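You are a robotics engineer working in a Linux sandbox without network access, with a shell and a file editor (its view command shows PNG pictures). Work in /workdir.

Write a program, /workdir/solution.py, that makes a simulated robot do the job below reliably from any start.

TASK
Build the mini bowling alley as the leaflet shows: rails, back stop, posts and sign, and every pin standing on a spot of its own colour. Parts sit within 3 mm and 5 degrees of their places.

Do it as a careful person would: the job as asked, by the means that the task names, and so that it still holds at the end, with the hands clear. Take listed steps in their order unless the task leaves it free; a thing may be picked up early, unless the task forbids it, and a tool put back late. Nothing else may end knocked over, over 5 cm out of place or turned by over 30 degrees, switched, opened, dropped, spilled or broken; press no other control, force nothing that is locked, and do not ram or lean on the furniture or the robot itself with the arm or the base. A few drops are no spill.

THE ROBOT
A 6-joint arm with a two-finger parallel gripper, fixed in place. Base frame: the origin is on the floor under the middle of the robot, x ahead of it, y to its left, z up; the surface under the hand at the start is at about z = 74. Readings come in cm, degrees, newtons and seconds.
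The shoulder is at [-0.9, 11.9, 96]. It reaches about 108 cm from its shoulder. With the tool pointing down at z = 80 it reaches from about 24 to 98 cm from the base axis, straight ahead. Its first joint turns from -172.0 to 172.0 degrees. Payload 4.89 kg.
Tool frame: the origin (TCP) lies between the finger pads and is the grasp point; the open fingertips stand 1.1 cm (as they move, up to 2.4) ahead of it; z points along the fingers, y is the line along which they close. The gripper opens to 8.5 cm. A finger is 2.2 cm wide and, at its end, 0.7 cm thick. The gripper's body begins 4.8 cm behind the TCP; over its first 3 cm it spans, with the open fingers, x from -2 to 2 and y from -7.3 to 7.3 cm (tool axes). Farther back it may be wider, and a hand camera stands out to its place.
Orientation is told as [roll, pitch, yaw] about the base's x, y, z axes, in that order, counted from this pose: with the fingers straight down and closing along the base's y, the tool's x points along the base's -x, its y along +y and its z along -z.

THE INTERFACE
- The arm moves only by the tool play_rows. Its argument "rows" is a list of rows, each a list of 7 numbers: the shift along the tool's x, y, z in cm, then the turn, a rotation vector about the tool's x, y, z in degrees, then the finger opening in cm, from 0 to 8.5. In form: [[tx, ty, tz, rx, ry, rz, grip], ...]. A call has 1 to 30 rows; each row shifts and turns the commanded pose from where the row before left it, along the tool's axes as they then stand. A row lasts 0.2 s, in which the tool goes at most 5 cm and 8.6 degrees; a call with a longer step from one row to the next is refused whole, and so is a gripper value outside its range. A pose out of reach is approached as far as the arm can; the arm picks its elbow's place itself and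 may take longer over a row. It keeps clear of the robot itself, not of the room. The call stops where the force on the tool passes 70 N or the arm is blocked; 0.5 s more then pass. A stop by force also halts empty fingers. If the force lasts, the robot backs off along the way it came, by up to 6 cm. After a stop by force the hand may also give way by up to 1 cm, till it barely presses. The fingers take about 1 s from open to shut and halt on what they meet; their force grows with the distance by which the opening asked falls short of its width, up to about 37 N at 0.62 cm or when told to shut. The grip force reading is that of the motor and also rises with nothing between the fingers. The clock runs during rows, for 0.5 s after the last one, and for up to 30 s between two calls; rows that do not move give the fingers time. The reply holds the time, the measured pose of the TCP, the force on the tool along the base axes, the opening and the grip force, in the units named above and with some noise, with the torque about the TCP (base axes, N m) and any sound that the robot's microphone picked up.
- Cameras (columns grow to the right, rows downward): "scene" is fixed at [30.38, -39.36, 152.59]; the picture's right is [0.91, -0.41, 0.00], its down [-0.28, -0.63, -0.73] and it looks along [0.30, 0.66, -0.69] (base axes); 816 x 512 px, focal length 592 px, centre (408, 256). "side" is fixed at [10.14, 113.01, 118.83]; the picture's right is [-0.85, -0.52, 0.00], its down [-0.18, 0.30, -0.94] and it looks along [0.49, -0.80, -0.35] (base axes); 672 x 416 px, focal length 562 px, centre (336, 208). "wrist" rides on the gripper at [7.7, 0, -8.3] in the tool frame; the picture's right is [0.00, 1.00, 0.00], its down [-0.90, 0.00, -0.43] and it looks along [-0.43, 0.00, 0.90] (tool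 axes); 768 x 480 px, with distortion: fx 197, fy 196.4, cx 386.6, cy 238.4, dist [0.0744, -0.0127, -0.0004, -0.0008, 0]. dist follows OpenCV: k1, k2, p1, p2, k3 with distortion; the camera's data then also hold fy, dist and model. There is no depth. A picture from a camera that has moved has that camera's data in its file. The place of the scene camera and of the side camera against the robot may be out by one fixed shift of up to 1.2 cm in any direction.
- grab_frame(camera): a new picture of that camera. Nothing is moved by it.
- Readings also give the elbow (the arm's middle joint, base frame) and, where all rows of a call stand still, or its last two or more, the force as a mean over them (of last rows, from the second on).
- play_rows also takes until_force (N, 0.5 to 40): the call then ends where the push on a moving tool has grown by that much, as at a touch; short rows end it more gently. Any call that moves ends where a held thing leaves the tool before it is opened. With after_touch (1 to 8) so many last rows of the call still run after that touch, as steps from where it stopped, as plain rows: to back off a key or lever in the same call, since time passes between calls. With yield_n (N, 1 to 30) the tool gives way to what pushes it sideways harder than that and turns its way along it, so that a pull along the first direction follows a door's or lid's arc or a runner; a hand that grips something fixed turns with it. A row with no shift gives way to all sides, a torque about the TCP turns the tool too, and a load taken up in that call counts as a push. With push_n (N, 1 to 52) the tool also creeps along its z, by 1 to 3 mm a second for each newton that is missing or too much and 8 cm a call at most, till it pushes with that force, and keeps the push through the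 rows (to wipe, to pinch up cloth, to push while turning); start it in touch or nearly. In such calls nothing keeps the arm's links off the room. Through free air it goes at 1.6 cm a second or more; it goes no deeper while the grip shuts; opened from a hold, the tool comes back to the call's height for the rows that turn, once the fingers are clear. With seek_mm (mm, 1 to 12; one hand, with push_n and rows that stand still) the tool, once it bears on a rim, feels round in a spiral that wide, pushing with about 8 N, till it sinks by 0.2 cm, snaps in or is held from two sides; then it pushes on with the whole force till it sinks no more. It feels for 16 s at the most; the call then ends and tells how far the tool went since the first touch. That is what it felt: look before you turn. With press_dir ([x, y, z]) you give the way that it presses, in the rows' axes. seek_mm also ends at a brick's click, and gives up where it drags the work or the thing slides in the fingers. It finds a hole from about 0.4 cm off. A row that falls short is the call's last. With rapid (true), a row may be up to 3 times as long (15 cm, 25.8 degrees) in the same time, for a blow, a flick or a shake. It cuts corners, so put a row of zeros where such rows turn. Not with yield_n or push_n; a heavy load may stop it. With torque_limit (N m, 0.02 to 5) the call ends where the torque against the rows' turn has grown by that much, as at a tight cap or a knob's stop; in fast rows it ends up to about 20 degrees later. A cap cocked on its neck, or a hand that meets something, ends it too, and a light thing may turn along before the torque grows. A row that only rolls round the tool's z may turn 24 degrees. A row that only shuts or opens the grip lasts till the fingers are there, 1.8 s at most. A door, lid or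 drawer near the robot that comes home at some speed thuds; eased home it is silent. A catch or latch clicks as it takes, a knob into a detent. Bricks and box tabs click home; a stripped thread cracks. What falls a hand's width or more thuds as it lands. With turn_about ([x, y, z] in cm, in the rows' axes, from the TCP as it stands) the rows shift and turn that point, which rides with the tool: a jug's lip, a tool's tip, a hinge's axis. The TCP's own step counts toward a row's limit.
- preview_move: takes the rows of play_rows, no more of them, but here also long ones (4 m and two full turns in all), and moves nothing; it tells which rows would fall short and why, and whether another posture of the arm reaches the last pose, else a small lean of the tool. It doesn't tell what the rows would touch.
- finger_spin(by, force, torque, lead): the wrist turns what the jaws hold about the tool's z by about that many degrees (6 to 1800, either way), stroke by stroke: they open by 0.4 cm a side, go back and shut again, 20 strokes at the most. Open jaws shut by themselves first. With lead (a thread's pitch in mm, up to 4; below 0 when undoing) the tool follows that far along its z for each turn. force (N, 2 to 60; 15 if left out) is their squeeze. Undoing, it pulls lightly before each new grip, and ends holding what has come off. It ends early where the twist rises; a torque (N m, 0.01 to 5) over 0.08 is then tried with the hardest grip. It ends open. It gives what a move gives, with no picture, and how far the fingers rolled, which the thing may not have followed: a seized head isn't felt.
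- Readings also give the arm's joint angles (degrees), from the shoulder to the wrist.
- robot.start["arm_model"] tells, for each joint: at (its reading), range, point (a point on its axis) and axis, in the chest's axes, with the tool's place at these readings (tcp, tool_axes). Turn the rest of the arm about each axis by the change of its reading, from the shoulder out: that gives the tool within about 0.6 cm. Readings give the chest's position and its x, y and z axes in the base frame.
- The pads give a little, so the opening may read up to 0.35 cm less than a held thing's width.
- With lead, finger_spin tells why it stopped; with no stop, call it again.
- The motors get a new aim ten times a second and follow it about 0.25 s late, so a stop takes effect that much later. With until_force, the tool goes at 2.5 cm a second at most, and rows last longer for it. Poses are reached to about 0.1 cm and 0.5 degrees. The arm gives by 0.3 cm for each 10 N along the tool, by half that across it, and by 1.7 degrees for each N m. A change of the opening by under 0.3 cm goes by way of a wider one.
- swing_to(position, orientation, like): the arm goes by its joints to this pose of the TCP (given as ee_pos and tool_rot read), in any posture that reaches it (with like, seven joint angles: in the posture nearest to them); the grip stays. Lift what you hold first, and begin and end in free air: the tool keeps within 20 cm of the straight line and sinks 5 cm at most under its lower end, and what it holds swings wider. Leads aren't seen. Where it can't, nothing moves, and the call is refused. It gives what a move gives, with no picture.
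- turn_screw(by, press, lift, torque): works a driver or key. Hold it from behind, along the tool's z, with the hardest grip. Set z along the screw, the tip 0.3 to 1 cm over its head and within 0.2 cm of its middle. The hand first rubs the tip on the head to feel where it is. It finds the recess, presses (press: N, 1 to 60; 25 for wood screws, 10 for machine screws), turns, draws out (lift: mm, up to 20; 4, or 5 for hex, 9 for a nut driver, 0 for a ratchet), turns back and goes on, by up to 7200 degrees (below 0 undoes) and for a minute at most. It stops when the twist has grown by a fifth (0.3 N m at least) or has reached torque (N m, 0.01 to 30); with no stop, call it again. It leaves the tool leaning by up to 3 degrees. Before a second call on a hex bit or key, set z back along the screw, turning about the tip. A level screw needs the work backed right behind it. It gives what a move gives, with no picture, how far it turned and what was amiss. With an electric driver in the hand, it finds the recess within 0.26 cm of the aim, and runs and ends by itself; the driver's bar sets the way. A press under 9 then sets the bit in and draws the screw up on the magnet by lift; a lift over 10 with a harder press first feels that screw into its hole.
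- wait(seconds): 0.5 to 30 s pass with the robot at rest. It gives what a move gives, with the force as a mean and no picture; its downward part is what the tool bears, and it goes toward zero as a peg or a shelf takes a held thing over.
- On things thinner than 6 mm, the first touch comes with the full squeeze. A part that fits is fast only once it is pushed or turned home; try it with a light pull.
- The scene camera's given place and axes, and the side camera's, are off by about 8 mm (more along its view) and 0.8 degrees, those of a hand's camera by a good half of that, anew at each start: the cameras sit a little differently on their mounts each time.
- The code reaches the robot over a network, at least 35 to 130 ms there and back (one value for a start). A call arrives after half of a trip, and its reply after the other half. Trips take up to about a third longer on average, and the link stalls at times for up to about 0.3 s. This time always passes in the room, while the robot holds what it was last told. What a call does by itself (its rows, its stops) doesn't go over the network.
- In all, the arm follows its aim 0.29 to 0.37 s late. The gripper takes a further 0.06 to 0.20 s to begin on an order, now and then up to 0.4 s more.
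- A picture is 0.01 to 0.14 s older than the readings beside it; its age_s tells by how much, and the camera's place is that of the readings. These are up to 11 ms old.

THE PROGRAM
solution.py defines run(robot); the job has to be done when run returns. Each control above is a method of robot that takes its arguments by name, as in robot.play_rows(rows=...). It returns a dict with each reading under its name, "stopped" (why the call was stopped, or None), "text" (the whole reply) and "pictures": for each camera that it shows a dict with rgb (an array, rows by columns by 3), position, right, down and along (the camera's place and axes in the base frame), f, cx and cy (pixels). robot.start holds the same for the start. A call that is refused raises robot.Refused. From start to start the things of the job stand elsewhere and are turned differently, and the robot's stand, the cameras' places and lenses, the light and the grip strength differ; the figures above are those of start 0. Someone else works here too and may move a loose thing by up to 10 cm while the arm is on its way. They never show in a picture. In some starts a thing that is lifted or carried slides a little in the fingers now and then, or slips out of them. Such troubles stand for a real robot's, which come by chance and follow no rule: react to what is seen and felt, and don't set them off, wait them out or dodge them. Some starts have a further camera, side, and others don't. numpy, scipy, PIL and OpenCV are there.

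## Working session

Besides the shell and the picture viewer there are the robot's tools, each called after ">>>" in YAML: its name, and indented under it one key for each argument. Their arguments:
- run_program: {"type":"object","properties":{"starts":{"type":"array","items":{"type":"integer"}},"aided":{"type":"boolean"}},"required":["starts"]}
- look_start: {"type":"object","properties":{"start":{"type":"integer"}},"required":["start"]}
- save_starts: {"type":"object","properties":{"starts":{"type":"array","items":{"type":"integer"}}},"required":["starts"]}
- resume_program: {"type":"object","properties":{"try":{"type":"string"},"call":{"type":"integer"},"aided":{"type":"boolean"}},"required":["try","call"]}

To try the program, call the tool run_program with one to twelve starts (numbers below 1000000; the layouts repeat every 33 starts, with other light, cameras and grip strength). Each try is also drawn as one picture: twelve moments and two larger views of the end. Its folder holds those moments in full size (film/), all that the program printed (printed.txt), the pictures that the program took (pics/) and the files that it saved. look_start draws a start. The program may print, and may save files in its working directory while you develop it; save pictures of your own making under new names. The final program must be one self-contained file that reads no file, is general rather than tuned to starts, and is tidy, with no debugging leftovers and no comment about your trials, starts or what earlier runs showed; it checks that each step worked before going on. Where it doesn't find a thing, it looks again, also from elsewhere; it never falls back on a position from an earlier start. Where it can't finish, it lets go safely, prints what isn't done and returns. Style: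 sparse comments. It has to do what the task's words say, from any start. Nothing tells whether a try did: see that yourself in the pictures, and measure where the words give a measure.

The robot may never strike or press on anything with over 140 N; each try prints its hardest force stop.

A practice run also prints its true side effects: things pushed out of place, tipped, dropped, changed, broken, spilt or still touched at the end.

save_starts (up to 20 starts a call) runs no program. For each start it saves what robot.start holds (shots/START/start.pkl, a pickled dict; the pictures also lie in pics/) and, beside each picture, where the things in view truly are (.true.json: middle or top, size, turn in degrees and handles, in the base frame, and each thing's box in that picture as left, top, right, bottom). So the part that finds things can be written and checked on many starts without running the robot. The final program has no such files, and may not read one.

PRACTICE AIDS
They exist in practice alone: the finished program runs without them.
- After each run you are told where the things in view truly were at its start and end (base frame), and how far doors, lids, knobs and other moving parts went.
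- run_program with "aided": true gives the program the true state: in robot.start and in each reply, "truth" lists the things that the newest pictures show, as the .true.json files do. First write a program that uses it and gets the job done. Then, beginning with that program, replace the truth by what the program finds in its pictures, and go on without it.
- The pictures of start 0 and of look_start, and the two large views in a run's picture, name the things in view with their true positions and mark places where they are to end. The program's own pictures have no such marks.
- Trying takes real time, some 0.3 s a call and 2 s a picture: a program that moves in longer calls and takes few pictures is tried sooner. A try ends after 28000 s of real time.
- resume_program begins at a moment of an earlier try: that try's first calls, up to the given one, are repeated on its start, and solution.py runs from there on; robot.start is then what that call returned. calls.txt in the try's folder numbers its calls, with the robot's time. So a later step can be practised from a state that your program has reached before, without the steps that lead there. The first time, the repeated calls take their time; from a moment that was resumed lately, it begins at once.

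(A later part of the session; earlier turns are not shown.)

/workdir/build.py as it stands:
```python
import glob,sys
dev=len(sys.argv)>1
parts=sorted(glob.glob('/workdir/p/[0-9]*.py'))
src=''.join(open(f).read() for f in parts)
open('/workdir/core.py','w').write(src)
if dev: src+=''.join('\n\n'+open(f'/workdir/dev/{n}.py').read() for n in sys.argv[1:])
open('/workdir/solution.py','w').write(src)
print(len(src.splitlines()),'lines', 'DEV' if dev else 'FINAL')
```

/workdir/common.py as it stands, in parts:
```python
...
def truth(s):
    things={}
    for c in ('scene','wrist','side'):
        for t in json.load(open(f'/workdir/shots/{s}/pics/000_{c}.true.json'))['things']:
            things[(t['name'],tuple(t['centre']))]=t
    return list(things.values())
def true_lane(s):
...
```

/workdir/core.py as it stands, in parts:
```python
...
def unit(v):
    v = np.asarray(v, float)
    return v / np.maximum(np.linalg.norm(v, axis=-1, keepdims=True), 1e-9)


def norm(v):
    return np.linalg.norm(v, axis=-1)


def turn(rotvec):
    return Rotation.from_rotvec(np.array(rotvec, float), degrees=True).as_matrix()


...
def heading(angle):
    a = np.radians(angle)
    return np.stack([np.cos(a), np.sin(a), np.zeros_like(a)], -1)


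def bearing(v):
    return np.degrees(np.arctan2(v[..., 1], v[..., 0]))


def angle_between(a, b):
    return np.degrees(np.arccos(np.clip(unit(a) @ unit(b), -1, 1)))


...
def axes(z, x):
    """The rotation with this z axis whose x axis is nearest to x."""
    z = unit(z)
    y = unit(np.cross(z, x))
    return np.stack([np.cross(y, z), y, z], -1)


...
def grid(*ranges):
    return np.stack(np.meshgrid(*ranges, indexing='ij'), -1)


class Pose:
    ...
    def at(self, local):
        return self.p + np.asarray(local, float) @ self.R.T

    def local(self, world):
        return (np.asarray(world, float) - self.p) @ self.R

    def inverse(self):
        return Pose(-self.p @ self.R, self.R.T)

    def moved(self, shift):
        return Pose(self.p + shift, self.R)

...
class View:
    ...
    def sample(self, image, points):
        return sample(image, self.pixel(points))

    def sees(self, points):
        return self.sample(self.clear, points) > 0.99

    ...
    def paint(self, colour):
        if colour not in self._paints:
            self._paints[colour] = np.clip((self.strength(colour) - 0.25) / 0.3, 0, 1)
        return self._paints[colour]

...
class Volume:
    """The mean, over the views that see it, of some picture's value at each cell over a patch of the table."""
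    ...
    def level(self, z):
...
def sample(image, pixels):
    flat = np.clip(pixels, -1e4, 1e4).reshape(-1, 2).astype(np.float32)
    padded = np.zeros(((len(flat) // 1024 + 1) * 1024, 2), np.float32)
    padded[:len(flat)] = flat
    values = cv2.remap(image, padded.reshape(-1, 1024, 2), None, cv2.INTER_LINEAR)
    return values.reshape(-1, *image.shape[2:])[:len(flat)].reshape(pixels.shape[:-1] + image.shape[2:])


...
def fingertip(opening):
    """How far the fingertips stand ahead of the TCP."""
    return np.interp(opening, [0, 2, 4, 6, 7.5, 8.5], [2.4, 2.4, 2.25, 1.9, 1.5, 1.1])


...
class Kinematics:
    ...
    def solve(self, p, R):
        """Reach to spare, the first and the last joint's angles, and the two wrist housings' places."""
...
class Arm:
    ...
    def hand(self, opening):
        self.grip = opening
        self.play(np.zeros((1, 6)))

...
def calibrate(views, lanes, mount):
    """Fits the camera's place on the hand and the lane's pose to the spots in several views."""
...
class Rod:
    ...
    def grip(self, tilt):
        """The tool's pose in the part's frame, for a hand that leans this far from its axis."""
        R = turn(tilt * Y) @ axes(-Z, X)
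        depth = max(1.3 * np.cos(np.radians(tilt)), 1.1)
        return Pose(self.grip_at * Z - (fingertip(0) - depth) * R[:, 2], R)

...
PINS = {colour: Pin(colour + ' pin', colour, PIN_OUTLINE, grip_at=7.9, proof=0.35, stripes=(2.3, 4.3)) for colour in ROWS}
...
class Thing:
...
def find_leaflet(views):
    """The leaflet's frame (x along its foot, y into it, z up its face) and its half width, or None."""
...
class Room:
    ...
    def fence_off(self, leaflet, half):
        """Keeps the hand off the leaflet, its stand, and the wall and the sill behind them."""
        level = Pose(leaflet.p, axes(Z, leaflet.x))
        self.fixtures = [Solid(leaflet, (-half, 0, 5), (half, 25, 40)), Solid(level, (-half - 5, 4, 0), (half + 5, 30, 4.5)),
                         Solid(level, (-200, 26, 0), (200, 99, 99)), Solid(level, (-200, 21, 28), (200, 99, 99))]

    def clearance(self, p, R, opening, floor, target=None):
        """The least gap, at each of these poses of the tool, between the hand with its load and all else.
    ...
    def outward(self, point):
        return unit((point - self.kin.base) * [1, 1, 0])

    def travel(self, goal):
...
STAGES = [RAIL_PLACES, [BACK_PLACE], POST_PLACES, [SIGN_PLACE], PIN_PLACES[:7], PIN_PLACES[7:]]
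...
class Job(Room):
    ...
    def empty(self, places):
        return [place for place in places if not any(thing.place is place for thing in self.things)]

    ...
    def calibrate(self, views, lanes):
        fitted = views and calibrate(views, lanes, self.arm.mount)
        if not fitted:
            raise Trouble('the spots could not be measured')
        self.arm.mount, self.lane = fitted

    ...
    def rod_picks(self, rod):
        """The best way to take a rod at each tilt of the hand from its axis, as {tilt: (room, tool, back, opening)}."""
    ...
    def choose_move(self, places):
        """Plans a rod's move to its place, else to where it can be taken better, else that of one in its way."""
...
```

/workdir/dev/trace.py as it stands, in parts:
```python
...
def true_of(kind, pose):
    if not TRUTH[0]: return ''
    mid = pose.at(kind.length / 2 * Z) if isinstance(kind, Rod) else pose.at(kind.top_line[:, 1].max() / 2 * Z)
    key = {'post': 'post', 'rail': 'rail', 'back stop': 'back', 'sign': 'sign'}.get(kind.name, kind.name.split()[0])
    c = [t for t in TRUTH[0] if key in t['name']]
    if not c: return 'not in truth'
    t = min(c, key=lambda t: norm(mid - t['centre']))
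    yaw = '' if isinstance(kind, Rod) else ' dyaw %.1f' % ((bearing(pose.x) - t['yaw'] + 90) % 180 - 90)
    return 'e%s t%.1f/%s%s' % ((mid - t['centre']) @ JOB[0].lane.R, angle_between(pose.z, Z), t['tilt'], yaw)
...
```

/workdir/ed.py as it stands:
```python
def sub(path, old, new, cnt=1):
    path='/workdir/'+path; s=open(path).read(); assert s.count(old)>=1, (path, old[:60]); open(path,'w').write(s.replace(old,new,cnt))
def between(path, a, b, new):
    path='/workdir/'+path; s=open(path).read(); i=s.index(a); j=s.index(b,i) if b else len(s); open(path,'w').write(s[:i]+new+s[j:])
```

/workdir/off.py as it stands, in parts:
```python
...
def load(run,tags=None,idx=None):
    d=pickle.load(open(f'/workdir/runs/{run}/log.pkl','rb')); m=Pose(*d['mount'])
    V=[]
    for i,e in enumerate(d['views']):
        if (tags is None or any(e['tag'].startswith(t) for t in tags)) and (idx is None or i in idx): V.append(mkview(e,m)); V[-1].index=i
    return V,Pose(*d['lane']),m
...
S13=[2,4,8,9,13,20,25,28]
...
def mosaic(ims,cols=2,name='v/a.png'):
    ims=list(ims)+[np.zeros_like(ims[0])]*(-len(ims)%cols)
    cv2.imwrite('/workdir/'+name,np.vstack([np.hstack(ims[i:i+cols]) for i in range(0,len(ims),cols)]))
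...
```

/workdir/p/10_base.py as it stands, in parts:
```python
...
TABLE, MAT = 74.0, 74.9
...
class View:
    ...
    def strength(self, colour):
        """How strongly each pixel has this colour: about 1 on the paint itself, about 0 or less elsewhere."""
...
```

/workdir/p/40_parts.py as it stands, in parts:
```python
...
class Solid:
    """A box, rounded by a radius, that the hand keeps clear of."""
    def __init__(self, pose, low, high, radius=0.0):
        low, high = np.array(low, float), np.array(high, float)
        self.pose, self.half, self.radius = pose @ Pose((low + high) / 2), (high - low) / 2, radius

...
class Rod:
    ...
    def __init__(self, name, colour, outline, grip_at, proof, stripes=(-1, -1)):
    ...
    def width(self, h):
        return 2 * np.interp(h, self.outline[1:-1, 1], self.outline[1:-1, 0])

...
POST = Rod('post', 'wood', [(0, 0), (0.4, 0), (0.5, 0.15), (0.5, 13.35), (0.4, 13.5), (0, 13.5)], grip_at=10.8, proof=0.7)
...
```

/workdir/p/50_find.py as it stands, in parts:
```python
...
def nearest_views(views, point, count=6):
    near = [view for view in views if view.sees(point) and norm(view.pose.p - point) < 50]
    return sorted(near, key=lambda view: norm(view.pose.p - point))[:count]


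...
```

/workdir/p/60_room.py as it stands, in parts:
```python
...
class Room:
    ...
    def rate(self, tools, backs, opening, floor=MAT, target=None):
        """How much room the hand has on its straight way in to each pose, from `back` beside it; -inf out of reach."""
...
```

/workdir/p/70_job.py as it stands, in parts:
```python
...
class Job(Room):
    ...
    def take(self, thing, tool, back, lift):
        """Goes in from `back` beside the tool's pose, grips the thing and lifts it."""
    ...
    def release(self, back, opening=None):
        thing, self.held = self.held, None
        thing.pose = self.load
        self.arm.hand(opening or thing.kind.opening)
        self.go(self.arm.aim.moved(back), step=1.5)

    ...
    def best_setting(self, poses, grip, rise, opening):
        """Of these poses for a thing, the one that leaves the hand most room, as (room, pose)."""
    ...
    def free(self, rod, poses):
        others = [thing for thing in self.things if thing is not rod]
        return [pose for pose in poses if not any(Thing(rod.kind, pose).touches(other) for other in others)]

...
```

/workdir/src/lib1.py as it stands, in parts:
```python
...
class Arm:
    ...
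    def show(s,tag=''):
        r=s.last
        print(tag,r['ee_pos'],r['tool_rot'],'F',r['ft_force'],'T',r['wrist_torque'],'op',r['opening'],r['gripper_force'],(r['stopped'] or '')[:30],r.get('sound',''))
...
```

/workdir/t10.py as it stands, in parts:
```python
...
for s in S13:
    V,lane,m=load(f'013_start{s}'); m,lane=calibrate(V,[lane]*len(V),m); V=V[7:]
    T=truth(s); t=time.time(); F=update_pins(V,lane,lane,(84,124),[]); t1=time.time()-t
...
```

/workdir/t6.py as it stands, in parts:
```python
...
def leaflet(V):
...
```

```bash
cd /workdir
python - <<'EOF'
from ed import sub as S
S('p/40_parts.py', "depth = max(1.6 * np.cos(np.radians(tilt)), 1.1)", "depth = max(1.3 * np.cos(np.radians(tilt)), 1.1)")
EOF
python build.py; cat common.py; python - <<'EOF'
from common import *
for s in (8,25,4):
    print([ {k:v for k,v in t.items() if k!='foot_top_z'} for t in truth(s) if t['tilt']>45])
EOF
```

```text
1713 lines FINAL
import numpy as np, pickle, json, cv2
def truth(s):
    things={}
    for c in ('scene','wrist','side'):
        for t in json.load(open(f'/workdir/shots/{s}/pics/000_{c}.true.json'))['things']:
            things[(t['name'],tuple(t['centre']))]=t
    return list(things.values())
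def true_lane(s):
    T=truth(s); b=[t for t in T if t['name']=='back stop'][0]; r=[t for t in T if t['name']=='side rail']
    a=np.radians(b['yaw']); 
    rc=np.mean([t['centre'] for t in r],0)[:2]
    for a in (a,a+np.pi):
        X=np.array([np.cos(a),np.sin(a)]);Y=np.array([-X[1],X[0]])
        if (rc-b['centre'][:2])@Y>0: break
    o=np.array(b['centre'][:2])-7.6*X+26.5*Y
    return np.r_[o,76.3],a
[{'name': 'yellow bottle pin', 'centre': [70.2, 73.3, 75.5], 'size': [3.0, 2.9, 8.5], 'yaw': 177.0, 'tilt': 90, 'box': [221, 212, 232, 225]}, {'name': 'green bottle pin', 'centre': [46.8, 75.5, 75.5], 'size': [3.0, 2.9, 8.5], 'yaw': 2.0, 'tilt': 90, 'box': [122, 227, 147, 246]}]
[{'name': 'green bottle pin', 'centre': [92.9, 52.3, 75.5], 'size': [3.0, 2.9, 8.5], 'yaw': 88.0, 'tilt': 90, 'box': [354, 199, 372, 210]}, {'name': 'blue bottle pin', 'centre': [51.7, 57.8, 75.5], 'size': [3.0, 2.9, 8.5], 'yaw': 90.0, 'tilt': 90, 'box': [212, 214, 245, 228]}]
[{'name': 'green bottle pin', 'centre': [21.2, 70.0, 75.5], 'size': [3.0, 2.9, 8.5], 'yaw': 43.0, 'tilt': 90, 'box': [175, 299, 216, 327]}, {'name': 'green bottle pin', 'centre': [22.6, 72.8, 75.5], 'size': [3.0, 2.9, 8.5], 'yaw': -137.0, 'tilt': 90, 'box': [163, 295, 203, 323]}]
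```

```bash
cd /workdir && cat > mock.py <<'EOF'
from off import *
def make_job(s,flip=False,built=True):
    class R: start=pickle.load(open(f'/workdir/shots/{s}/start.pkl','rb'))
    j=Job(R()); o,a=true_lane(s); j.lane=L=Pose(o,turn(np.degrees(a)*Z))
    up=L.R@[np.sin(np.radians(30)),0,np.cos(np.radians(30))]; normal=L.R@[np.cos(np.radians(30)),0,-np.sin(np.radians(30))]
    j.fence_off(Pose(L.at([18.3,0,-2.3]),axes(up,unit(np.cross(normal,Z)))),24)
    for t in truth(s):
        if 'pin' in t['name']:
            k=PINS[t['name'].split()[0]]; c=np.array(t['centre'])
            if t['tilt']<45: j.things.append(Thing(k,Pose(c-4.22*Z)))
            else:
                d=heading(t['yaw']+90.); d=d*np.sign(d@(c-L.at([4.6,30,0])))*(-1 if flip else 1)
                j.things.append(Thing(k,Pose(c-4.25*d,axes(d,Z))))
    if built:
        for st in STAGES[:4]:
            for p in st: t=Thing(p.kind,L@p.pose); t.place=p; j.things.append(t)
    def go(*goals,step=2): j.arm.aim=j.arm.pose=goals[-1]
    j.go=go
    go(Pose(L.at([0,-10,26]),axes(-Z,-X)))
    return j
def dry(j,verbose=False):
    out=[]
    for st in STAGES[4:]:
        for _ in range(30):
            if not j.empty(st): break
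            try:
                (rod,pick,pose),place=j.choose_move(j.empty(st))
                room,tool,back,j.arm.grip=pick; j.arm.opening=j.arm.grip
                j.travel(tool.moved(back)); j.go(tool)
                rod.pose=Pose(rod.pose.p,axes(rod.pose.z,np.cross(rod.pose.z,tool.y))); rod.moves+=1
                j.held,j.grip,rod.place=rod,rod.pose.inverse()@tool,None; j.arm.opening=1.8
                tilt=angle_between(tool.z,-rod.pose.z)
                j.go(tool.moved(5*Z))
                if not rod.upright: j.travel((pose@j.grip).moved(10*Z))
                j.travel((pose@j.grip).moved(3*Z)); j.held=None
                was=rod.upright; rod.pose,rod.place=pose,place; j.go((pose@j.grip)@Pose(-5*Z))
                if not place or not was or room<0.4: out.append('%s%s%.0f%s(%.1f)'%(rod.kind.name[0],'' if was else 'L',tilt,'' if place else '>S' if rod.upright else '>L',room))
            except Trouble as e:
                out.append('TROUBLE %s: %s'%(e,[(t.kind.name[0],j.lane.local(t.middle)[:2].round(0).tolist(),round(norm((t.middle-j.kin.base)[:2]))) for t in j.things if not t.place and any(p.kind is t.kind for p in st)])); j.held=None; break
    return out
if __name__=='__main__':
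    import sys
    from multiprocessing import Pool
    def one(a):
        t=time.time(); j=make_job(*a)
        if a[1] and all(t.upright for t in j.things): return None
        r=dry(j); return '%s %s %.0fs %s'%(a[0],'flip' if a[1] else '',time.time()-t,' '.join(r))
    ss=[int(a) for a in sys.argv[1:]] or range(33)
    with Pool(2) as p:
        for r in p.imap(one,[(s,f) for s in ss for f in (False,True)]):
            if r: print(r,flush=True)
EOF
OMP_NUM_THREADS=1 python mock.py
```

```text
0  11s 
1  10s 
2  10s 
3  10s bL45(1.5)
3 flip 11s bL55(1.3)
4  10s TROUBLE no room for the hand: [('g', [-3.0, 49.0], 72), ('g', [0.0, 50.0], 75)]
4 flip 11s gL45(-0.3) gL45(1.5)
5  7s yL55(1.5)
5 flip 8s yL45(1.5)
6  10s 
7  11s bL45(1.5)
7 flip 8s bL90>L(1.5) bL55(0.5)
8  11s gL90>L(1.5) gL55(0.5) TROUBLE no room for the hand: [('y', [13.0, 47.0], 98)]
8 flip 8s gL55(1.2) yL45(1.5)
9  10s bL90>L(1.5) bL45(0.5) yL55(1.5)
9 flip 11s yL65>S(1.5) bL45(1.5)
10  10s gL65(1.5) yL115>L(1.5) yL45(0.5)
10 flip 7s gL55(1.5) yL65(1.2)
11  6s y45(0.2)
12  8s 
13  7s gL55(1.5)
13 flip 7s gL45(1.5)
14  5s 
15  12s TROUBLE no room for the hand: [('b', [26.0, 29.0], 90)]
15 flip 11s TROUBLE no room for the hand: [('b', [26.0, 29.0], 90)]
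16  11s 
17  12s bL90>L(1.2) bL55(0.5) g45(-0.3)
17 flip 12s bL90>L(1.5) bL55(0.5) g45(-0.3)
18  6s 
19  11s bL90>L(1.5) bL45(0.5)
19 flip 11s bL90>L(1.5) bL45(0.5)
20  11s gL115>L(0.2) gL55(0.5)
20 flip 9s gL55(1.5)
21  12s 
22  11s 
23  9s 
24  8s TROUBLE no room for the hand: [('y', [27.0, 33.0], 98)]
24 flip 8s yL45(0.6)
25  12s bL45(1.5) TROUBLE no room for the hand: [('g', [26.0, 31.0], 102)]
25 flip 15s bL65>S(1.2) gL45(-0.2)
26  7s 
27  11s bL90>L(1.5) bL55(0.5) yL90>L(1.5) yL55(0.5)
27 flip 9s bL90>L(1.3) bL55(0.5) yL45(1.5)
28  7s gL90>L(1.5) gL55(0.5)
28 flip 8s r0>S(2.8) gL45(1.2)
29  11s 
30  10s bL45(1.5)
30 flip 8s bL90>L(1.5) bL55(0.5)
31  13s gL45(1.5) TROUBLE no room for the hand: [('b', [20.0, 50.0], 98)]
31 flip 9s bL55(1.5) gL65(0.4)
32  8s 
```

```bash
cd /workdir && cat > t28.py <<'EOF'
from mock import *
for s,c in ((8,'y'),(15,'b'),(24,'y'),(25,'g'),(31,'b')):
    j=make_job(s); rod=max([t for t in j.things if not t.upright and t.kind.name[0]==c],key=lambda t:norm(t.middle-j.kin.base))
    j.things=[t for t in j.things if t.place or t is rod]
    print(s,'foot',j.lane.local(rod.pose.p),'axis',rod.pose.z@j.lane.R,'radial',j.outward(rod.middle)@j.lane.R,'picks',{k:round(v[0],1) for k,v in j.rod_picks(rod).items()})
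    for up in (1,-1):
        row=[]
        for tilt in (45,65,90,115,130,140,-45,-65,-90,-115,-130,-140):
            tool=Pose(rod.pose.p,axes(rod.pose.z,up*Z))@rod.kind.grip(tilt)
            if tool.z[2]<-0.5: row.append('%d: sp %.1f roll %.0f cl %.1f'%(tilt,j.kin.solve(tool.p,tool.R)[0],j.kin.solve(tool.p,tool.R)[2],j.clearance(tool.p[None],tool.R[None],3.6,73,rod)[0]))
        print('   ',' | '.join(row))
print(j.kin.base,j.kin.length,j.kin.link,j.kin.lateral,j.kin.span)
EOF
python t28.py
```

```text
8 foot [12.58 43.06 -0.8 ] axis [0.05 1.   0.  ] radial [0.66 0.75 0.  ] picks {130: np.float64(1.5), -130: np.float64(1.5)}
    45: sp -26.0 roll -29 cl 1.2 | 65: sp -18.4 roll -38 cl 1.3 | 90: sp -8.9 roll -45 cl 1.5 | 115: sp -0.7 roll -47 cl 1.3 | 130: sp 2.6 roll -45 cl 1.2 | 140: sp 3.8 roll -41 cl -0.9
    -45: sp -26.0 roll 151 cl 0.2 | -65: sp -18.4 roll 142 cl 1.3 | -90: sp -8.9 roll 135 cl 1.5 | -115: sp -0.7 roll 133 cl 1.3 | -130: sp 2.6 roll 135 cl 1.2 | -140: sp 3.8 roll 139 cl 1.1
15 foot [22.41 30.93 -0.8 ] axis [ 0.89 -0.45  0.  ] radial [0.87 0.5  0.  ] picks {}
    45: sp -13.7 roll 30 cl -11.7 | 65: sp -7.4 roll 39 cl -7.6 | 90: sp -0.2 roll 47 cl -3.1 | 115: sp 5.3 roll 49 cl -2.6 | 130: sp 7.1 roll 48 cl -2.6 | 140: sp 7.4 roll 45 cl -2.7
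    -45: sp -13.7 roll -150 cl -11.7 | -65: sp -7.4 roll -141 cl -7.6 | -90: sp -0.2 roll -133 cl -3.2 | -115: sp 5.3 roll -131 cl -2.6 | -130: sp 7.1 roll -132 cl -2.6 | -140: sp 7.4 roll -135 cl -2.7
24 foot [22.15 32.6  -0.8 ] axis [1. 0. 0.] radial [0.8 0.6 0. ] picks {}
    45: sp -26.7 roll 17 cl -9.8 | 65: sp -18.7 roll 23 cl -7.4 | 90: sp -8.9 roll 28 cl -0.5 | 115: sp -0.8 roll 29 cl -1.1 | 130: sp 2.1 roll 27 cl -1.3 | 140: sp 2.9 roll 24 cl -1.3
    -45: sp -26.7 roll -163 cl -9.8 | -65: sp -18.7 roll -157 cl -7.4 | -90: sp -8.9 roll -152 cl -0.5 | -115: sp -0.8 roll -151 cl -1.1 | -130: sp 2.1 roll -153 cl -1.3 | -140: sp 2.9 roll -156 cl -1.3
25 foot [21.25 31.45 -0.8 ] axis [ 1.   -0.03  0.  ] radial [0.86 0.51 0.  ] picks {}
    45: sp -31.5 roll 15 cl -10.3 | 65: sp -23.3 roll 20 cl -5.7 | 90: sp -13.1 roll 25 cl -0.7 | 115: sp -4.7 roll 25 cl -1.1 | 130: sp -1.5 roll 23 cl -1.8 | 140: sp -0.6 roll 20 cl -2.3
    -45: sp -31.5 roll -165 cl -10.3 | -65: sp -23.3 roll -160 cl -5.7 | -90: sp -13.1 roll -155 cl -0.7 | -115: sp -4.7 roll -155 cl -1.1 | -130: sp -1.5 roll -157 cl -1.8 | -140: sp -0.6 roll -160 cl -2.3
31 foot [20.33 45.55 -0.8 ] axis [0.02 1.   0.  ] radial [0.74 0.68 0.  ] picks {130: np.float64(1.5), -130: np.float64(1.5)}
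    45: sp -23.8 roll -36 cl 1.2 | 65: sp -16.9 roll -45 cl 1.3 | 90: sp -8.5 roll -53 cl 1.5 | 115: sp -1.2 roll -55 cl 1.3 | 130: sp 1.8 roll -54 cl 1.2 | 140: sp 2.8 roll -52 cl -0.9
    -45: sp -23.8 roll 144 cl 0.2 | -65: sp -16.9 roll 135 cl 1.3 | -90: sp -8.5 roll 127 cl 1.5 | -115: sp -1.2 roll 125 cl 1.3 | -130: sp 1.8 roll 126 cl 1.2 | -140: sp 2.8 roll 128 cl 1.1
[ 6.    0.02 96.01] 24.206499999439995 9.994435234767973 13.39805906898903 (25.0, np.float64(80.70461013825843))
```

```bash
cd /workdir && python - <<'EOF'
from off import *
ims=[]
for s in (15,24,31,17,11,20):
    im=cv2.imread(f'shots/{s}/pics/000_scene.png')
    T=json.load(open(f'shots/{s}/pics/000_scene.true.json'))['things']; b=np.array([t['box'] for t in T if 'pin' in t['name']]); c=((b[:,:2].min(0)+b[:,2:].max(0))/2).astype(int)
    x,y=max(c[0]-110,0),max(c[1]-75,0); im=cv2.resize(im[y:y+150,x:x+220],(520,355),interpolation=cv2.INTER_CUBIC); cv2.putText(im,str(s),(5,25),0,.8,(0,0,255),2); ims.append(im)
mosaic(ims,3)
EOF
```

```text
(no output)
```

View /workdir/v/a.png

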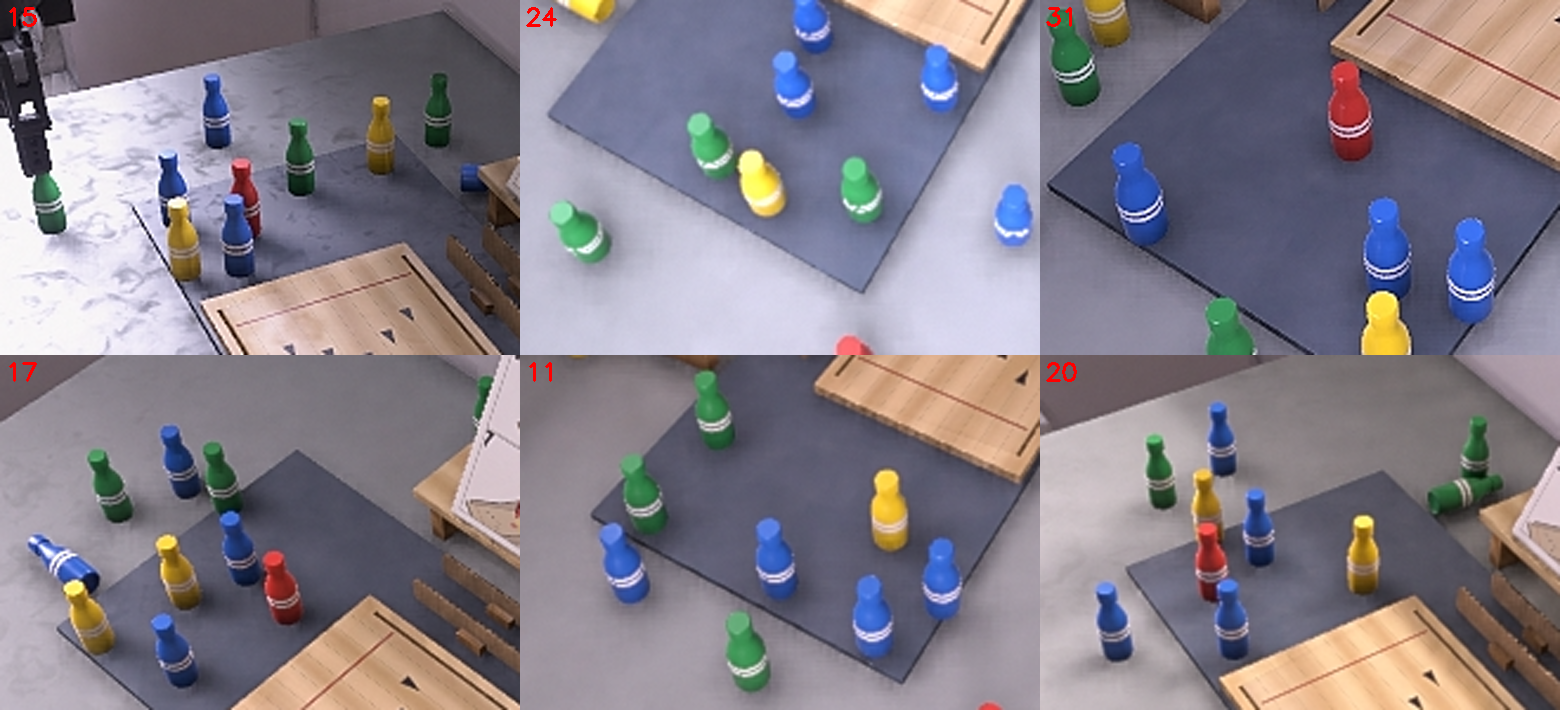

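```bash
cd /workdir && cat > t29.py <<'EOF'
from off import *
def ortho(v,lane,z,x0=16,x1=50,y0=14,y1=44,K=12):
    P=grid(np.arange(x0,x1,1/K),np.arange(y1,y0,-1/K),[z])[:,:,0].transpose(1,0,2)
    im=(v.sample(v.rgb,lane.at(P))*v.sample(v.clear,lane.at(P))[...,None])[...,::-1].clip(0,255).astype(np.uint8).copy()
    for x in range(20,x1,5): cv2.line(im,((x-x0)*K,0),((x-x0)*K,8),(0,0,255)); cv2.putText(im,str(x),((x-x0)*K-8,20),0,.4,(0,0,255))
    for y in range(-40,y1,5): cv2.line(im,(0,(y1-y)*K),(8,(y1-y)*K),(0,0,255)); cv2.putText(im,str(y),(10,(y1-y)*K+4),0,.4,(0,0,255))
    return im
if __name__=='__main__':
  ims=[]
  for s in S13:
    V,lane,m=load(f'013_start{s}'); m,lane=calibrate(V,[lane]*len(V),m); V=V[7:]
    v=min(V,key=lambda v:norm((lane.local(v.pose.p)-[23,29,0])[:2])+50*(not v.sees(lane.at([[23,28,2],[33,28,2]])).all()))
    f=find_leaflet(V); print(s,lane.local(v.pose.p),'leaflet',lane.local(f[0].p),'%.1f'%f[1],'yaw %.1f'%(bearing(f[0].y)-bearing(lane.x)))
    ims.append(ortho(v,lane,1.7))
  mosaic(ims,4)
EOF
python t29.py
```

```text
2 [16.14 29.94 28.  ] leaflet [18.18 -0.16 -2.35] 21.6 yaw 0.3
4 [15.92 29.82 28.16] leaflet [18.28  0.36 -2.36] 21.4 yaw -0.0
8 [16.03 29.89 28.02] leaflet [18.51  1.97 -2.31] 21.5 yaw 1.0
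9 [16.22 30.04 27.84] leaflet [18.62  2.64 -2.32] 21.3 yaw -0.8
13 [15.81 29.77 27.98] leaflet [18.41  0.18 -2.25] 21.4 yaw 0.2
20 [15.83 30.09 27.95] leaflet [18.19  0.19 -2.35] 21.6 yaw -0.0
25 [14.36 28.96 28.09] leaflet [18.35 -2.29 -2.3 ] 21.3 yaw 1.4
28 [15.83 30.01 28.06] leaflet [18.2   0.41 -2.26] 21.4 yaw -0.2
```

View /workdir/v/a.png

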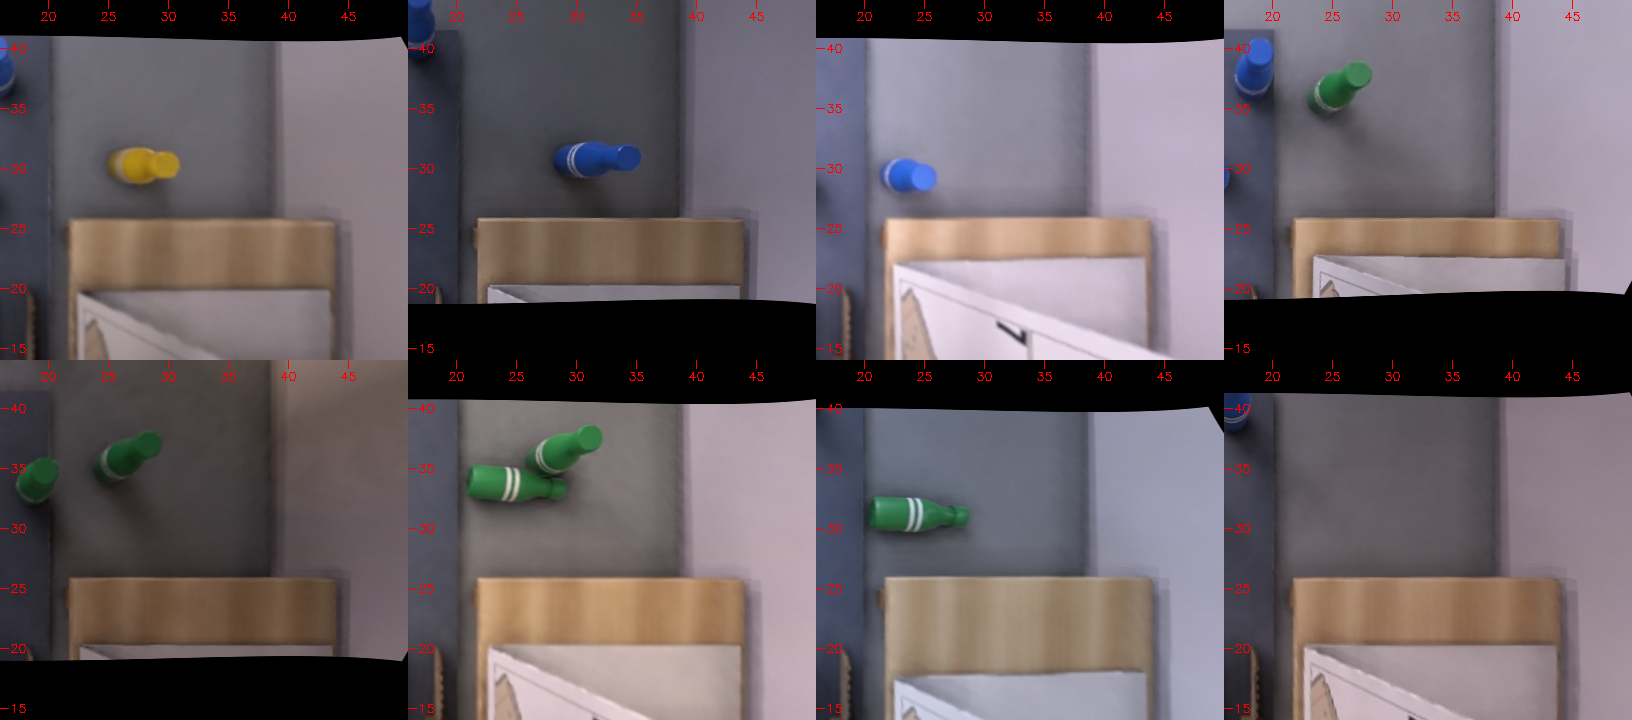

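```bash
cd /workdir && cat > t30.py <<'EOF'
from t29 import *
for s in (4,25,9):
    V,lane,m=load(f'013_start{s}'); m,lane=calibrate(V,[lane]*len(V),m); V=V[7:]
    O=[];D=[];O2=[];D2=[]
    for v in V:
        e=lane.local(v.pose.p)
        ys=np.arange(23,31,.05); P=lane.at(grid([27.,29,31],ys,[1.7])[:,:,0])
        if v.sees(P).all() and e[1]<27:
            w=v.sample(v.paint('wood'),P).mean(0); k=len(w)-np.argmax(w[::-1]>.5)
            if w.max()>.7: print(s,'eye',e,'edge Y %.2f'%ys[k-1])
        xs=np.arange(18,25,.05); P=lane.at(grid(xs,[-12.,0,12],[1.7])[:,:,0])
    ims=[ortho(v,lane,1.7,x0=14,x1=48,y0=10,y1=40) for v in V if v.sees(lane.at([[22,26,2],[30,26,2]])).all()]
    if s==25: mosaic(ims[:8],4)
    f,h=find_leaflet(V); vol=Volume(V,lambda v:v.paint('wood'),lane,(84,132))
    for z in (77.2,78,78.8,79.6):
        L=vol.level(z); prof=L[int((42+24)/.4):int((42+32)/.4)].mean(0); on=np.nonzero(prof>.5)[0]*.4-66
        print(s,z,on[[0,-1]] if len(on) else None,'%.2f'%prof.max())
EOF
python t30.py
```

```text
4 eye [ 3.87 14.97 27.89] edge Y 26.65
4 eye [-8.03 15.14 28.06] edge Y 26.55
4 77.2 [-26.   25.6] 0.77
4 78 [-26.   25.6] 0.74
4 78.8 [-26.  26.] 0.74
4 79.6 [-26.   25.6] 0.78
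25 77.2 [-25.6  25.6] 0.69
25 78 [-25.6  25.6] 0.71
25 78.8 [-26.  -10.4] 0.81
25 79.6 [-26.  -10.4] 0.85
9 77.2 [-25.6 -17.6] 0.72
9 78 [-25.6  -6.8] 0.73
9 78.8 [-26.   -6.8] 0.78
9 79.6 [-26.  -6.] 0.84
```

View /workdir/v/a.png

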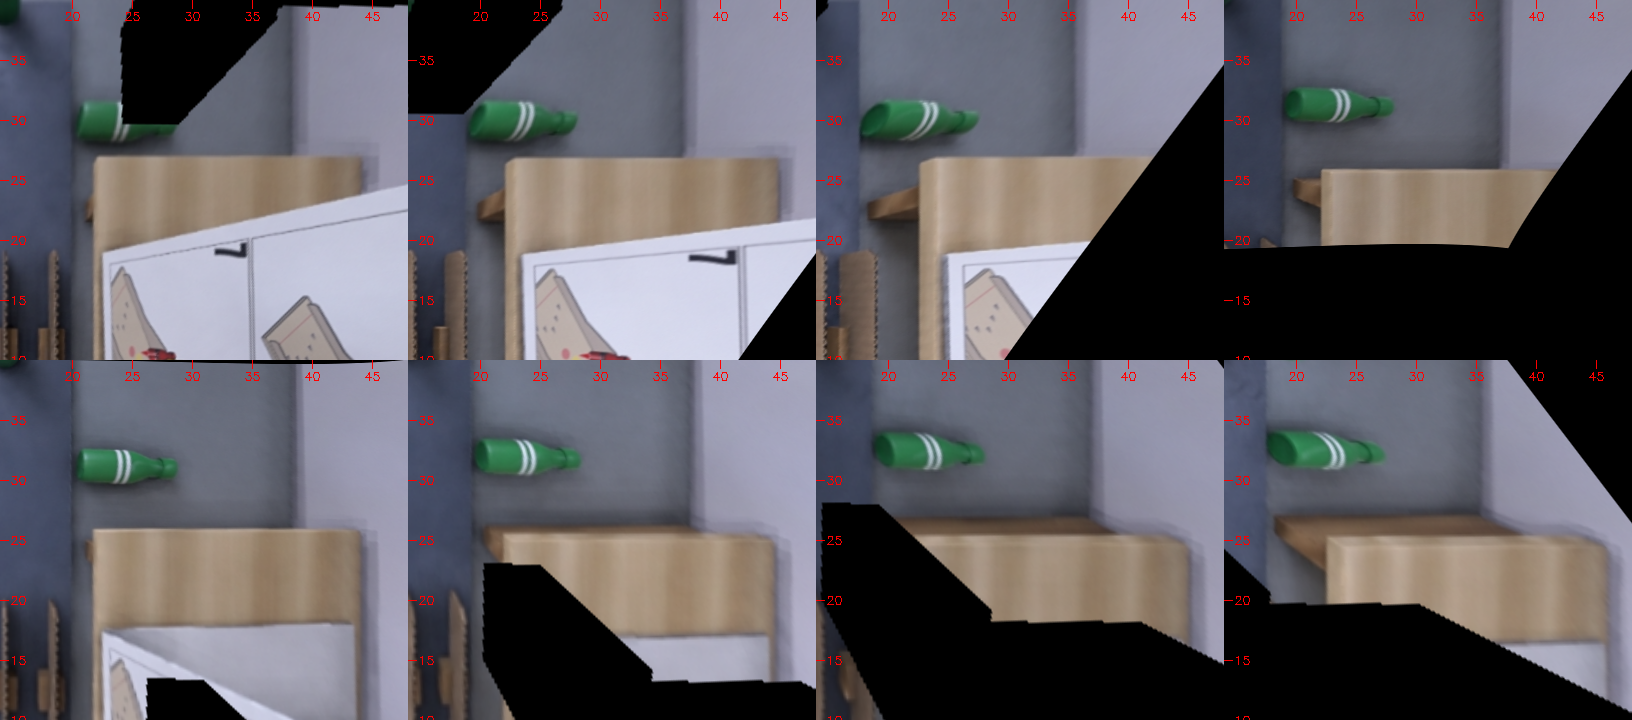

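```bash
cd /workdir && cat > e1.py <<'EOF'
from ed import sub as S, between as B
S('p/10_base.py', "import itertools\n", "import itertools\nfrom collections import namedtuple\n")
# parts
S('p/40_parts.py', '''    def __init__(self, name, colour, outline, grip_at, proof, stripes=(-1, -1)):
        self.name, self.colour, self.grip_at, self.proof, self.stripes = name, colour, grip_at, proof, stripes
        self.outline = np.array(outline, float)
        held = self.width(grip_at)
        self.gauge, self.opening = (held - 0.35, held + 0.4), held + 1.8
''', '''    def __init__(self, name, colour, outline, holds, proof, stripes=(-1, -1)):
        self.name, self.colour, self.holds, self.proof, self.stripes = name, colour, holds, proof, stripes
        self.outline = np.array(outline, float)
''')
S('p/40_parts.py', '''    def grip(self, tilt):
        """The tool's pose in the part's frame, for a hand that leans this far from its axis."""''', '''    def grip(self, hold, tilt):
        """The tool's pose in the part's frame, for a hand that holds it at this height and leans this far from its axis."""''')
S('p/40_parts.py', "Pose(self.grip_at * Z - (fingertip(0) - depth)", "Pose(hold * Z - (fingertip(0) - depth)")
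S('p/40_parts.py', '''    FLUTE = 0.765

    gauge, opening = (0.12, 0.8), 2.0
''', '''    FLUTE, GAUGE, OPENING = 0.765, 0.48, 2.0
''')
S('p/40_parts.py', "grip_at=7.9, proof", "holds=(7.9, 1.6), proof")
S('p/40_parts.py', "grip_at=10.8, proof", "holds=(10.8,), proof")
# stand
B('p/50_find.py', '''    return frame @ Pose([(low + high) / 2''', None, '''    return frame @ Pose([(low + high) / 2, 0, (TABLE - frame.p[2]) / frame.z[2]]), (high - low) / 2 + 1.3


def find_stand_end(views, level, start):
    """Where the wooden stand ends beyond one end of the leaflet; a wide guess where it does not show."""
    along = start + np.sign(start) * np.arange(0, 12, 0.1)
    points = level.at(grid(along, [5, 7, 9], [STAND_HEIGHT])[:, :, 0])
    for view in nearest_views(views, points[50, 1]):
        if level.local(view.pose.p)[0] / start > 1 and view.sees(points).all():
            wood = np.median(view.sample(np.maximum(view.strength('wood'), 0), points), 1)
            inner, outer = wood[5:20].mean(), np.median(wood[-25:])
            if inner > outer + 0.12:
                return along[np.argmax(np.cumsum(wood - (inner + outer) / 2))]
    return along[85]
''')
S('p/50_find.py', '''# ---------------------------------------------------------------- finding things
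''', '''# ---------------------------------------------------------------- finding things

STAND_HEIGHT = 5.5

''')
B('p/60_room.py', '''    def fence_off(''', '''    def clearance(''', '''    def fence_off(self, views, leaflet, half):
        """Keeps the hand off the leaflet, its stand, and the wall and the sill behind them."""
        level = Pose(leaflet.p, axes(Z, leaflet.x))
        low, high = (find_stand_end(views, level, side * half) for side in (-1, 1))
        self.fixtures = [Solid(leaflet, (-half, 0, 6), (half, 25, 40)), Solid(level, (low, 3, 0), (high, 30, STAND_HEIGHT)),
                         Solid(level, (-200, 24, 0), (200, 99, 99)), Solid(level, (-200, 21, 28), (200, 99, 99))]

''')
S('p/60_room.py', "self.held = self.grip = self.origin = self.first_sight = None", "self.held = self.grip = self.gauge = self.origin = self.first_sight = None")
J='p/70_job.py'
S(J, "self.fence_off(*leaflet)", "self.fence_off(survey, *leaflet)")
S(J, '''SIDES = ((-1''', '''Pick = namedtuple('Pick', 'room tool back opening grip hold')
SIDES = ((-1''')
S(J, '''    def take(self, thing, tool, back, lift):
        """Goes in from `back` beside the tool's pose, grips the thing and lifts it."""
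        self.travel(tool.moved(back))
        opening = self.arm.grip
''', '''    def take(self, thing, tool, back, gauge, lift):
        """Goes in from `back` beside the tool's pose, grips the thing where it is `gauge` thick, and lifts it."""
        self.travel(tool.moved(back))
        opening, self.gauge = self.arm.grip, gauge
''')
S(J, "if not reached or not self.gripping(thing):", "if not reached or not self.gripping:")
S(J, '''    def gripping(self, thing):
        low, high = thing.kind.gauge
        return low < self.arm.opening < high
''', '''    @property
    def gripping(self):
        return abs(self.arm.opening - self.gauge) < 0.36
''')
S(J, "if not self.gripping(self.held):", "if not self.gripping:")
S(J, "if self.held and self.gripping(self.held):", "if self.held and self.gripping:")
S(J, '''    def release(self, back, opening=None):''', '''    def release(self, back):''')
S(J, "self.arm.hand(opening or thing.kind.opening)", "self.arm.hand(self.gauge + 1.7)")
S(J, "self.rate([tool], 6 * Z, kind.opening, TABLE, panel)[0], self.rate([goal], 6 * Z, kind.opening, target=panel)[0])", "self.rate([tool], 6 * Z, kind.OPENING, TABLE, panel)[0], self.rate([goal], 6 * Z, kind.OPENING, target=panel)[0])")
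S(J, "self.arm.grip = kind.opening\n", "self.arm.grip = kind.OPENING\n")
S(J, "4 * Z, lift=0 if engaged else 6)", "4 * Z, kind.GAUGE, lift=0 if engaged else 6)")
B(J, '''    def rod_picks(self, rod):''', '''    def free(self''', '''    def rod_picks(self, rod):
        """The best way to take a rod for each place on it and each tilt of the hand from its axis."""
        kind, picks = rod.kind, []
        if rod.upright:
            frames = [rod.pose @ Pose(R=turn(yaw * Z)) for yaw in range(0, 360, 15)]
            holds, tilts = kind.holds[:1], (0, 15, 30, 45)
        else:
            frames = [Pose(rod.pose.p, axes(rod.pose.z, up * Z)) for up in (1, -1)]
            holds, tilts = kind.holds, (45, 55, 65, 90, 115, 130, 138)
        for hold, tilt in itertools.product(holds, dict.fromkeys(side * tilt for tilt in tilts for side in (1, -1))):
            options = [(frame, frame @ kind.grip(hold, tilt)) for frame in frames]
            options = [(frame, tool) for frame, tool in options if tool.z[2] < -0.5]
            lowest = [tool.at([[-1.1, 0, 2.4], [1.1, 0, 2.4]])[:, 2].min() for _, tool in options]
            tools = [tool.moved(max(rod.floor + 0.3 - low, 0) * Z) for (_, tool), low in zip(options, lowest)]
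            backs = [tool.z * max(TABLE + 12 - tool.p[2], 5) / tool.z[2] for tool in tools]
            turning = np.array([self.kin.between(self.arm.aim, tool, 1)[2] for tool in tools])
            found = []
            for margin in (1.8, 0.6):
                opening = kind.width(hold) + margin
                rooms = self.rate(tools, backs, opening, rod.floor - 1, rod) - 0.3 * (1.8 - margin)
                i = np.argmax(np.minimum(rooms, 1.2) - turning / 1000)
                found.append(Pick(rooms[i], tools[i], backs[i], opening, options[i][0].inverse() @ tools[i], hold))
                if rooms[i] > 0.7:
                    break
            picks.append(max(found, key=lambda pick: pick.room))
            if tilt == 0 and picks[-1].room > 0.9:
                break
        return picks

    def plan_rod(self, rod, picks, poses, least):
        """The best way to bring a rod to one of these poses with that much room, as (merit, rod, pick, pose), or None."""
        poses, plans = self.free(rod, poses), []
        for pick in picks:
            by_head = pick.hold == rod.kind.holds[0]
            fitting = [pose for pose in poses if (pose @ pick.grip).z[2] < -0.4 and (by_head or pose.z[2] < 0.5)]
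            if pick.room >= least and fitting:
                self.held = rod
                room, pose = self.best_setting(fitting, pick.grip, 4, rod.kind.width(pick.hold) + 1.7)
                self.held = None
                if room >= max(least, 0.2):
                    merit = min(pick.room, 1.2) + min(room, 1.2) - angle_between(pick.grip.z, -Z) / 60 + by_head
                    plans.append((merit, rod, pick, pose))
        return max(plans, key=lambda plan: plan[0], default=None)

''')
S(J, "        _, tool, back, self.arm.grip = pick\n", "        tool, back, self.arm.grip = pick.tool, pick.back, pick.opening\n")
S(J, "pose.at(rod.kind.grip_at * Z) - rod.pose.at(rod.kind.grip_at * Z))", "pose.at(pick.hold * Z) - rod.pose.at(pick.hold * Z))")
S(J, "@ tool.R), back, lift)", "@ tool.R), back, rod.kind.width(pick.hold), lift)")
S(J, "self.best_setting(poses, self.grip, 4, self.held.kind.opening)", "self.best_setting(poses, self.grip, 4, self.gauge + 1.7)")
S(J, "HOLE_DEPTH + 5, POST.opening)", "HOLE_DEPTH + 5, self.gauge + 1.7)")
S('dev/trace.py', "lambda j, t, tool, back, lift:", "lambda j, t, tool, back, gauge, lift:")
S('dev/trace.py', "'open', j.arm.grip,", "'open %.1f' % j.arm.grip,")
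S('mock.py', "j.fence_off(Pose(L.at([18.3,0,-2.3]),axes(up,unit(np.cross(normal,Z)))),24)", "import core; core.find_stand_end=lambda v,l,s: np.sign(s)*26.2; j.fence_off([],Pose(L.at([18.3,jit,-2.3]),axes(up,unit(np.cross(normal,Z)))),20.7); j.fixtures[1].pose=j.fixtures[1].pose.moved(-jit*L.y)")
S('mock.py', "built=True):", "built=True,jit=2.6):")
S('mock.py', "room,tool,back,j.arm.grip=pick;", "room,tool,back,j.arm.grip=pick[:4];")
S('mock.py', "j.arm.opening=1.8", "j.arm.opening=rod.kind.width(pick.hold)")
S('mock.py', "'' if was else 'L',tilt", "'' if was else 'L' if pick.hold>5 else 'Lbody',tilt")
EOF
python e1.py && python build.py && grep -n "opening" p/70_job.py | grep "kind\.\|POST" ; cat > t31.py <<'EOF'
from off import *
for s in S13:
    V,lane,m=load(f'013_start{s}'); m,lane=calibrate(V,[lane]*len(V),m); V=V[7:]
    f,h=find_leaflet(V); level=Pose(f.p,axes(Z,f.x))
    print(s,[lane.local(level.at([find_stand_end(V,level,side*h),7,5.5])) for side in (-1,1)])
EOF
python t31.py;  OMP_NUM_THREADS=1 python mock.py | awk 'NF>3 || ($2!="flip" && NF>2)'
```

```text
1731 lines FINAL
357:                opening = kind.width(hold) + margin
2 [array([25.03, 26.14,  3.15]), array([ 25.33, -26.18,   3.15])]
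4 [array([25.3 , 26.13,  3.14]), array([ 25.26, -26.22,   3.14])]
8 [array([25.09, 26.09,  3.19]), array([ 26.  , -26.2 ,   3.19])]
9 [array([25.96, 26.08,  3.18]), array([ 25.2 , -26.19,   3.18])]
13 [array([25.33, 26.16,  3.25]), array([ 25.49, -26.17,   3.25])]
20 [array([25.2 , 26.13,  3.15]), array([ 25.19, -26.17,   3.15])]
25 [array([24.67, 26.18,  3.2 ]), array([ 25.92, -26.12,   3.2 ])]
28 [array([25.27, 26.15,  3.24]), array([ 25.12, -26.17,   3.24])]
3  9s bL45(1.5)
3 flip 8s bL55(1.3)
4  11s TROUBLE no room for the hand: [('g', [-3.0, 49.0], 72), ('g', [0.0, 50.0], 75)]
4 flip 10s gL45(-0.3) gL45(1.5)
5  5s yL55(1.5)
5 flip 5s yL45(1.5)
7  9s bL45(1.5)
7 flip 11s bL90>L(1.5) bL55(0.5)
8  11s gL90>L(1.5) gL55(0.5) yL130>L(1.5) yL45(0.5)
8 flip 9s gL55(1.2) yL45(1.5)
9  11s bL90>L(1.5) bL45(0.5) yL55(1.5)
9 flip 11s bLbody55>L(1.7) bL45(0.5) yL65(1.5)
10  10s gL65(1.5) yL115>L(1.5) yL45(0.5)
10 flip 9s gL55(1.5) yL65(1.2)
13  9s gL55(1.5)
13 flip 7s gL45(1.5)
15  13s bLbody115>L(-0.4) bL45(0.5)
15 flip 13s bL90>L(-0.1) bL45(0.5)
17  11s bL90>L(1.2) bL55(0.5) g45(0.4)
17 flip 10s bL90>L(1.5) bL55(0.5) g45(0.4)
19  11s bL90>L(1.5) bL45(0.5)
19 flip 11s bL90>L(1.5) bL45(0.5)
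20  9s gL115>L(1.5) gL55(0.5)
20 flip 8s gL55(1.5)
24  12s yL130>L(0.5) yL45(0.5)
24 flip 11s yL45(1.5)
25  21s bL45(1.5) gLbody115>L(0.1) gLbody65>L(0.7) gL65(0.5)
25 flip 16s bL65>S(1.2) gL55(0.8)
27  16s bL90>L(1.5) bL55(0.5) yL90>L(1.5) yL55(0.5)
27 flip 14s bL90>L(1.3) bL55(0.5) yL45(1.5)
28  11s gL90>L(1.5) gL55(0.5)
28 flip 11s gLbody65>L(1.3) gL55(0.5)
30  14s bL45(1.5)
30 flip 16s bL90>L(1.5) bL55(0.5)
31  16s bL130>L(1.5) bL45(0.5) gL45(1.5)
31 flip 14s bL55(1.5) gL65(0.4)
```

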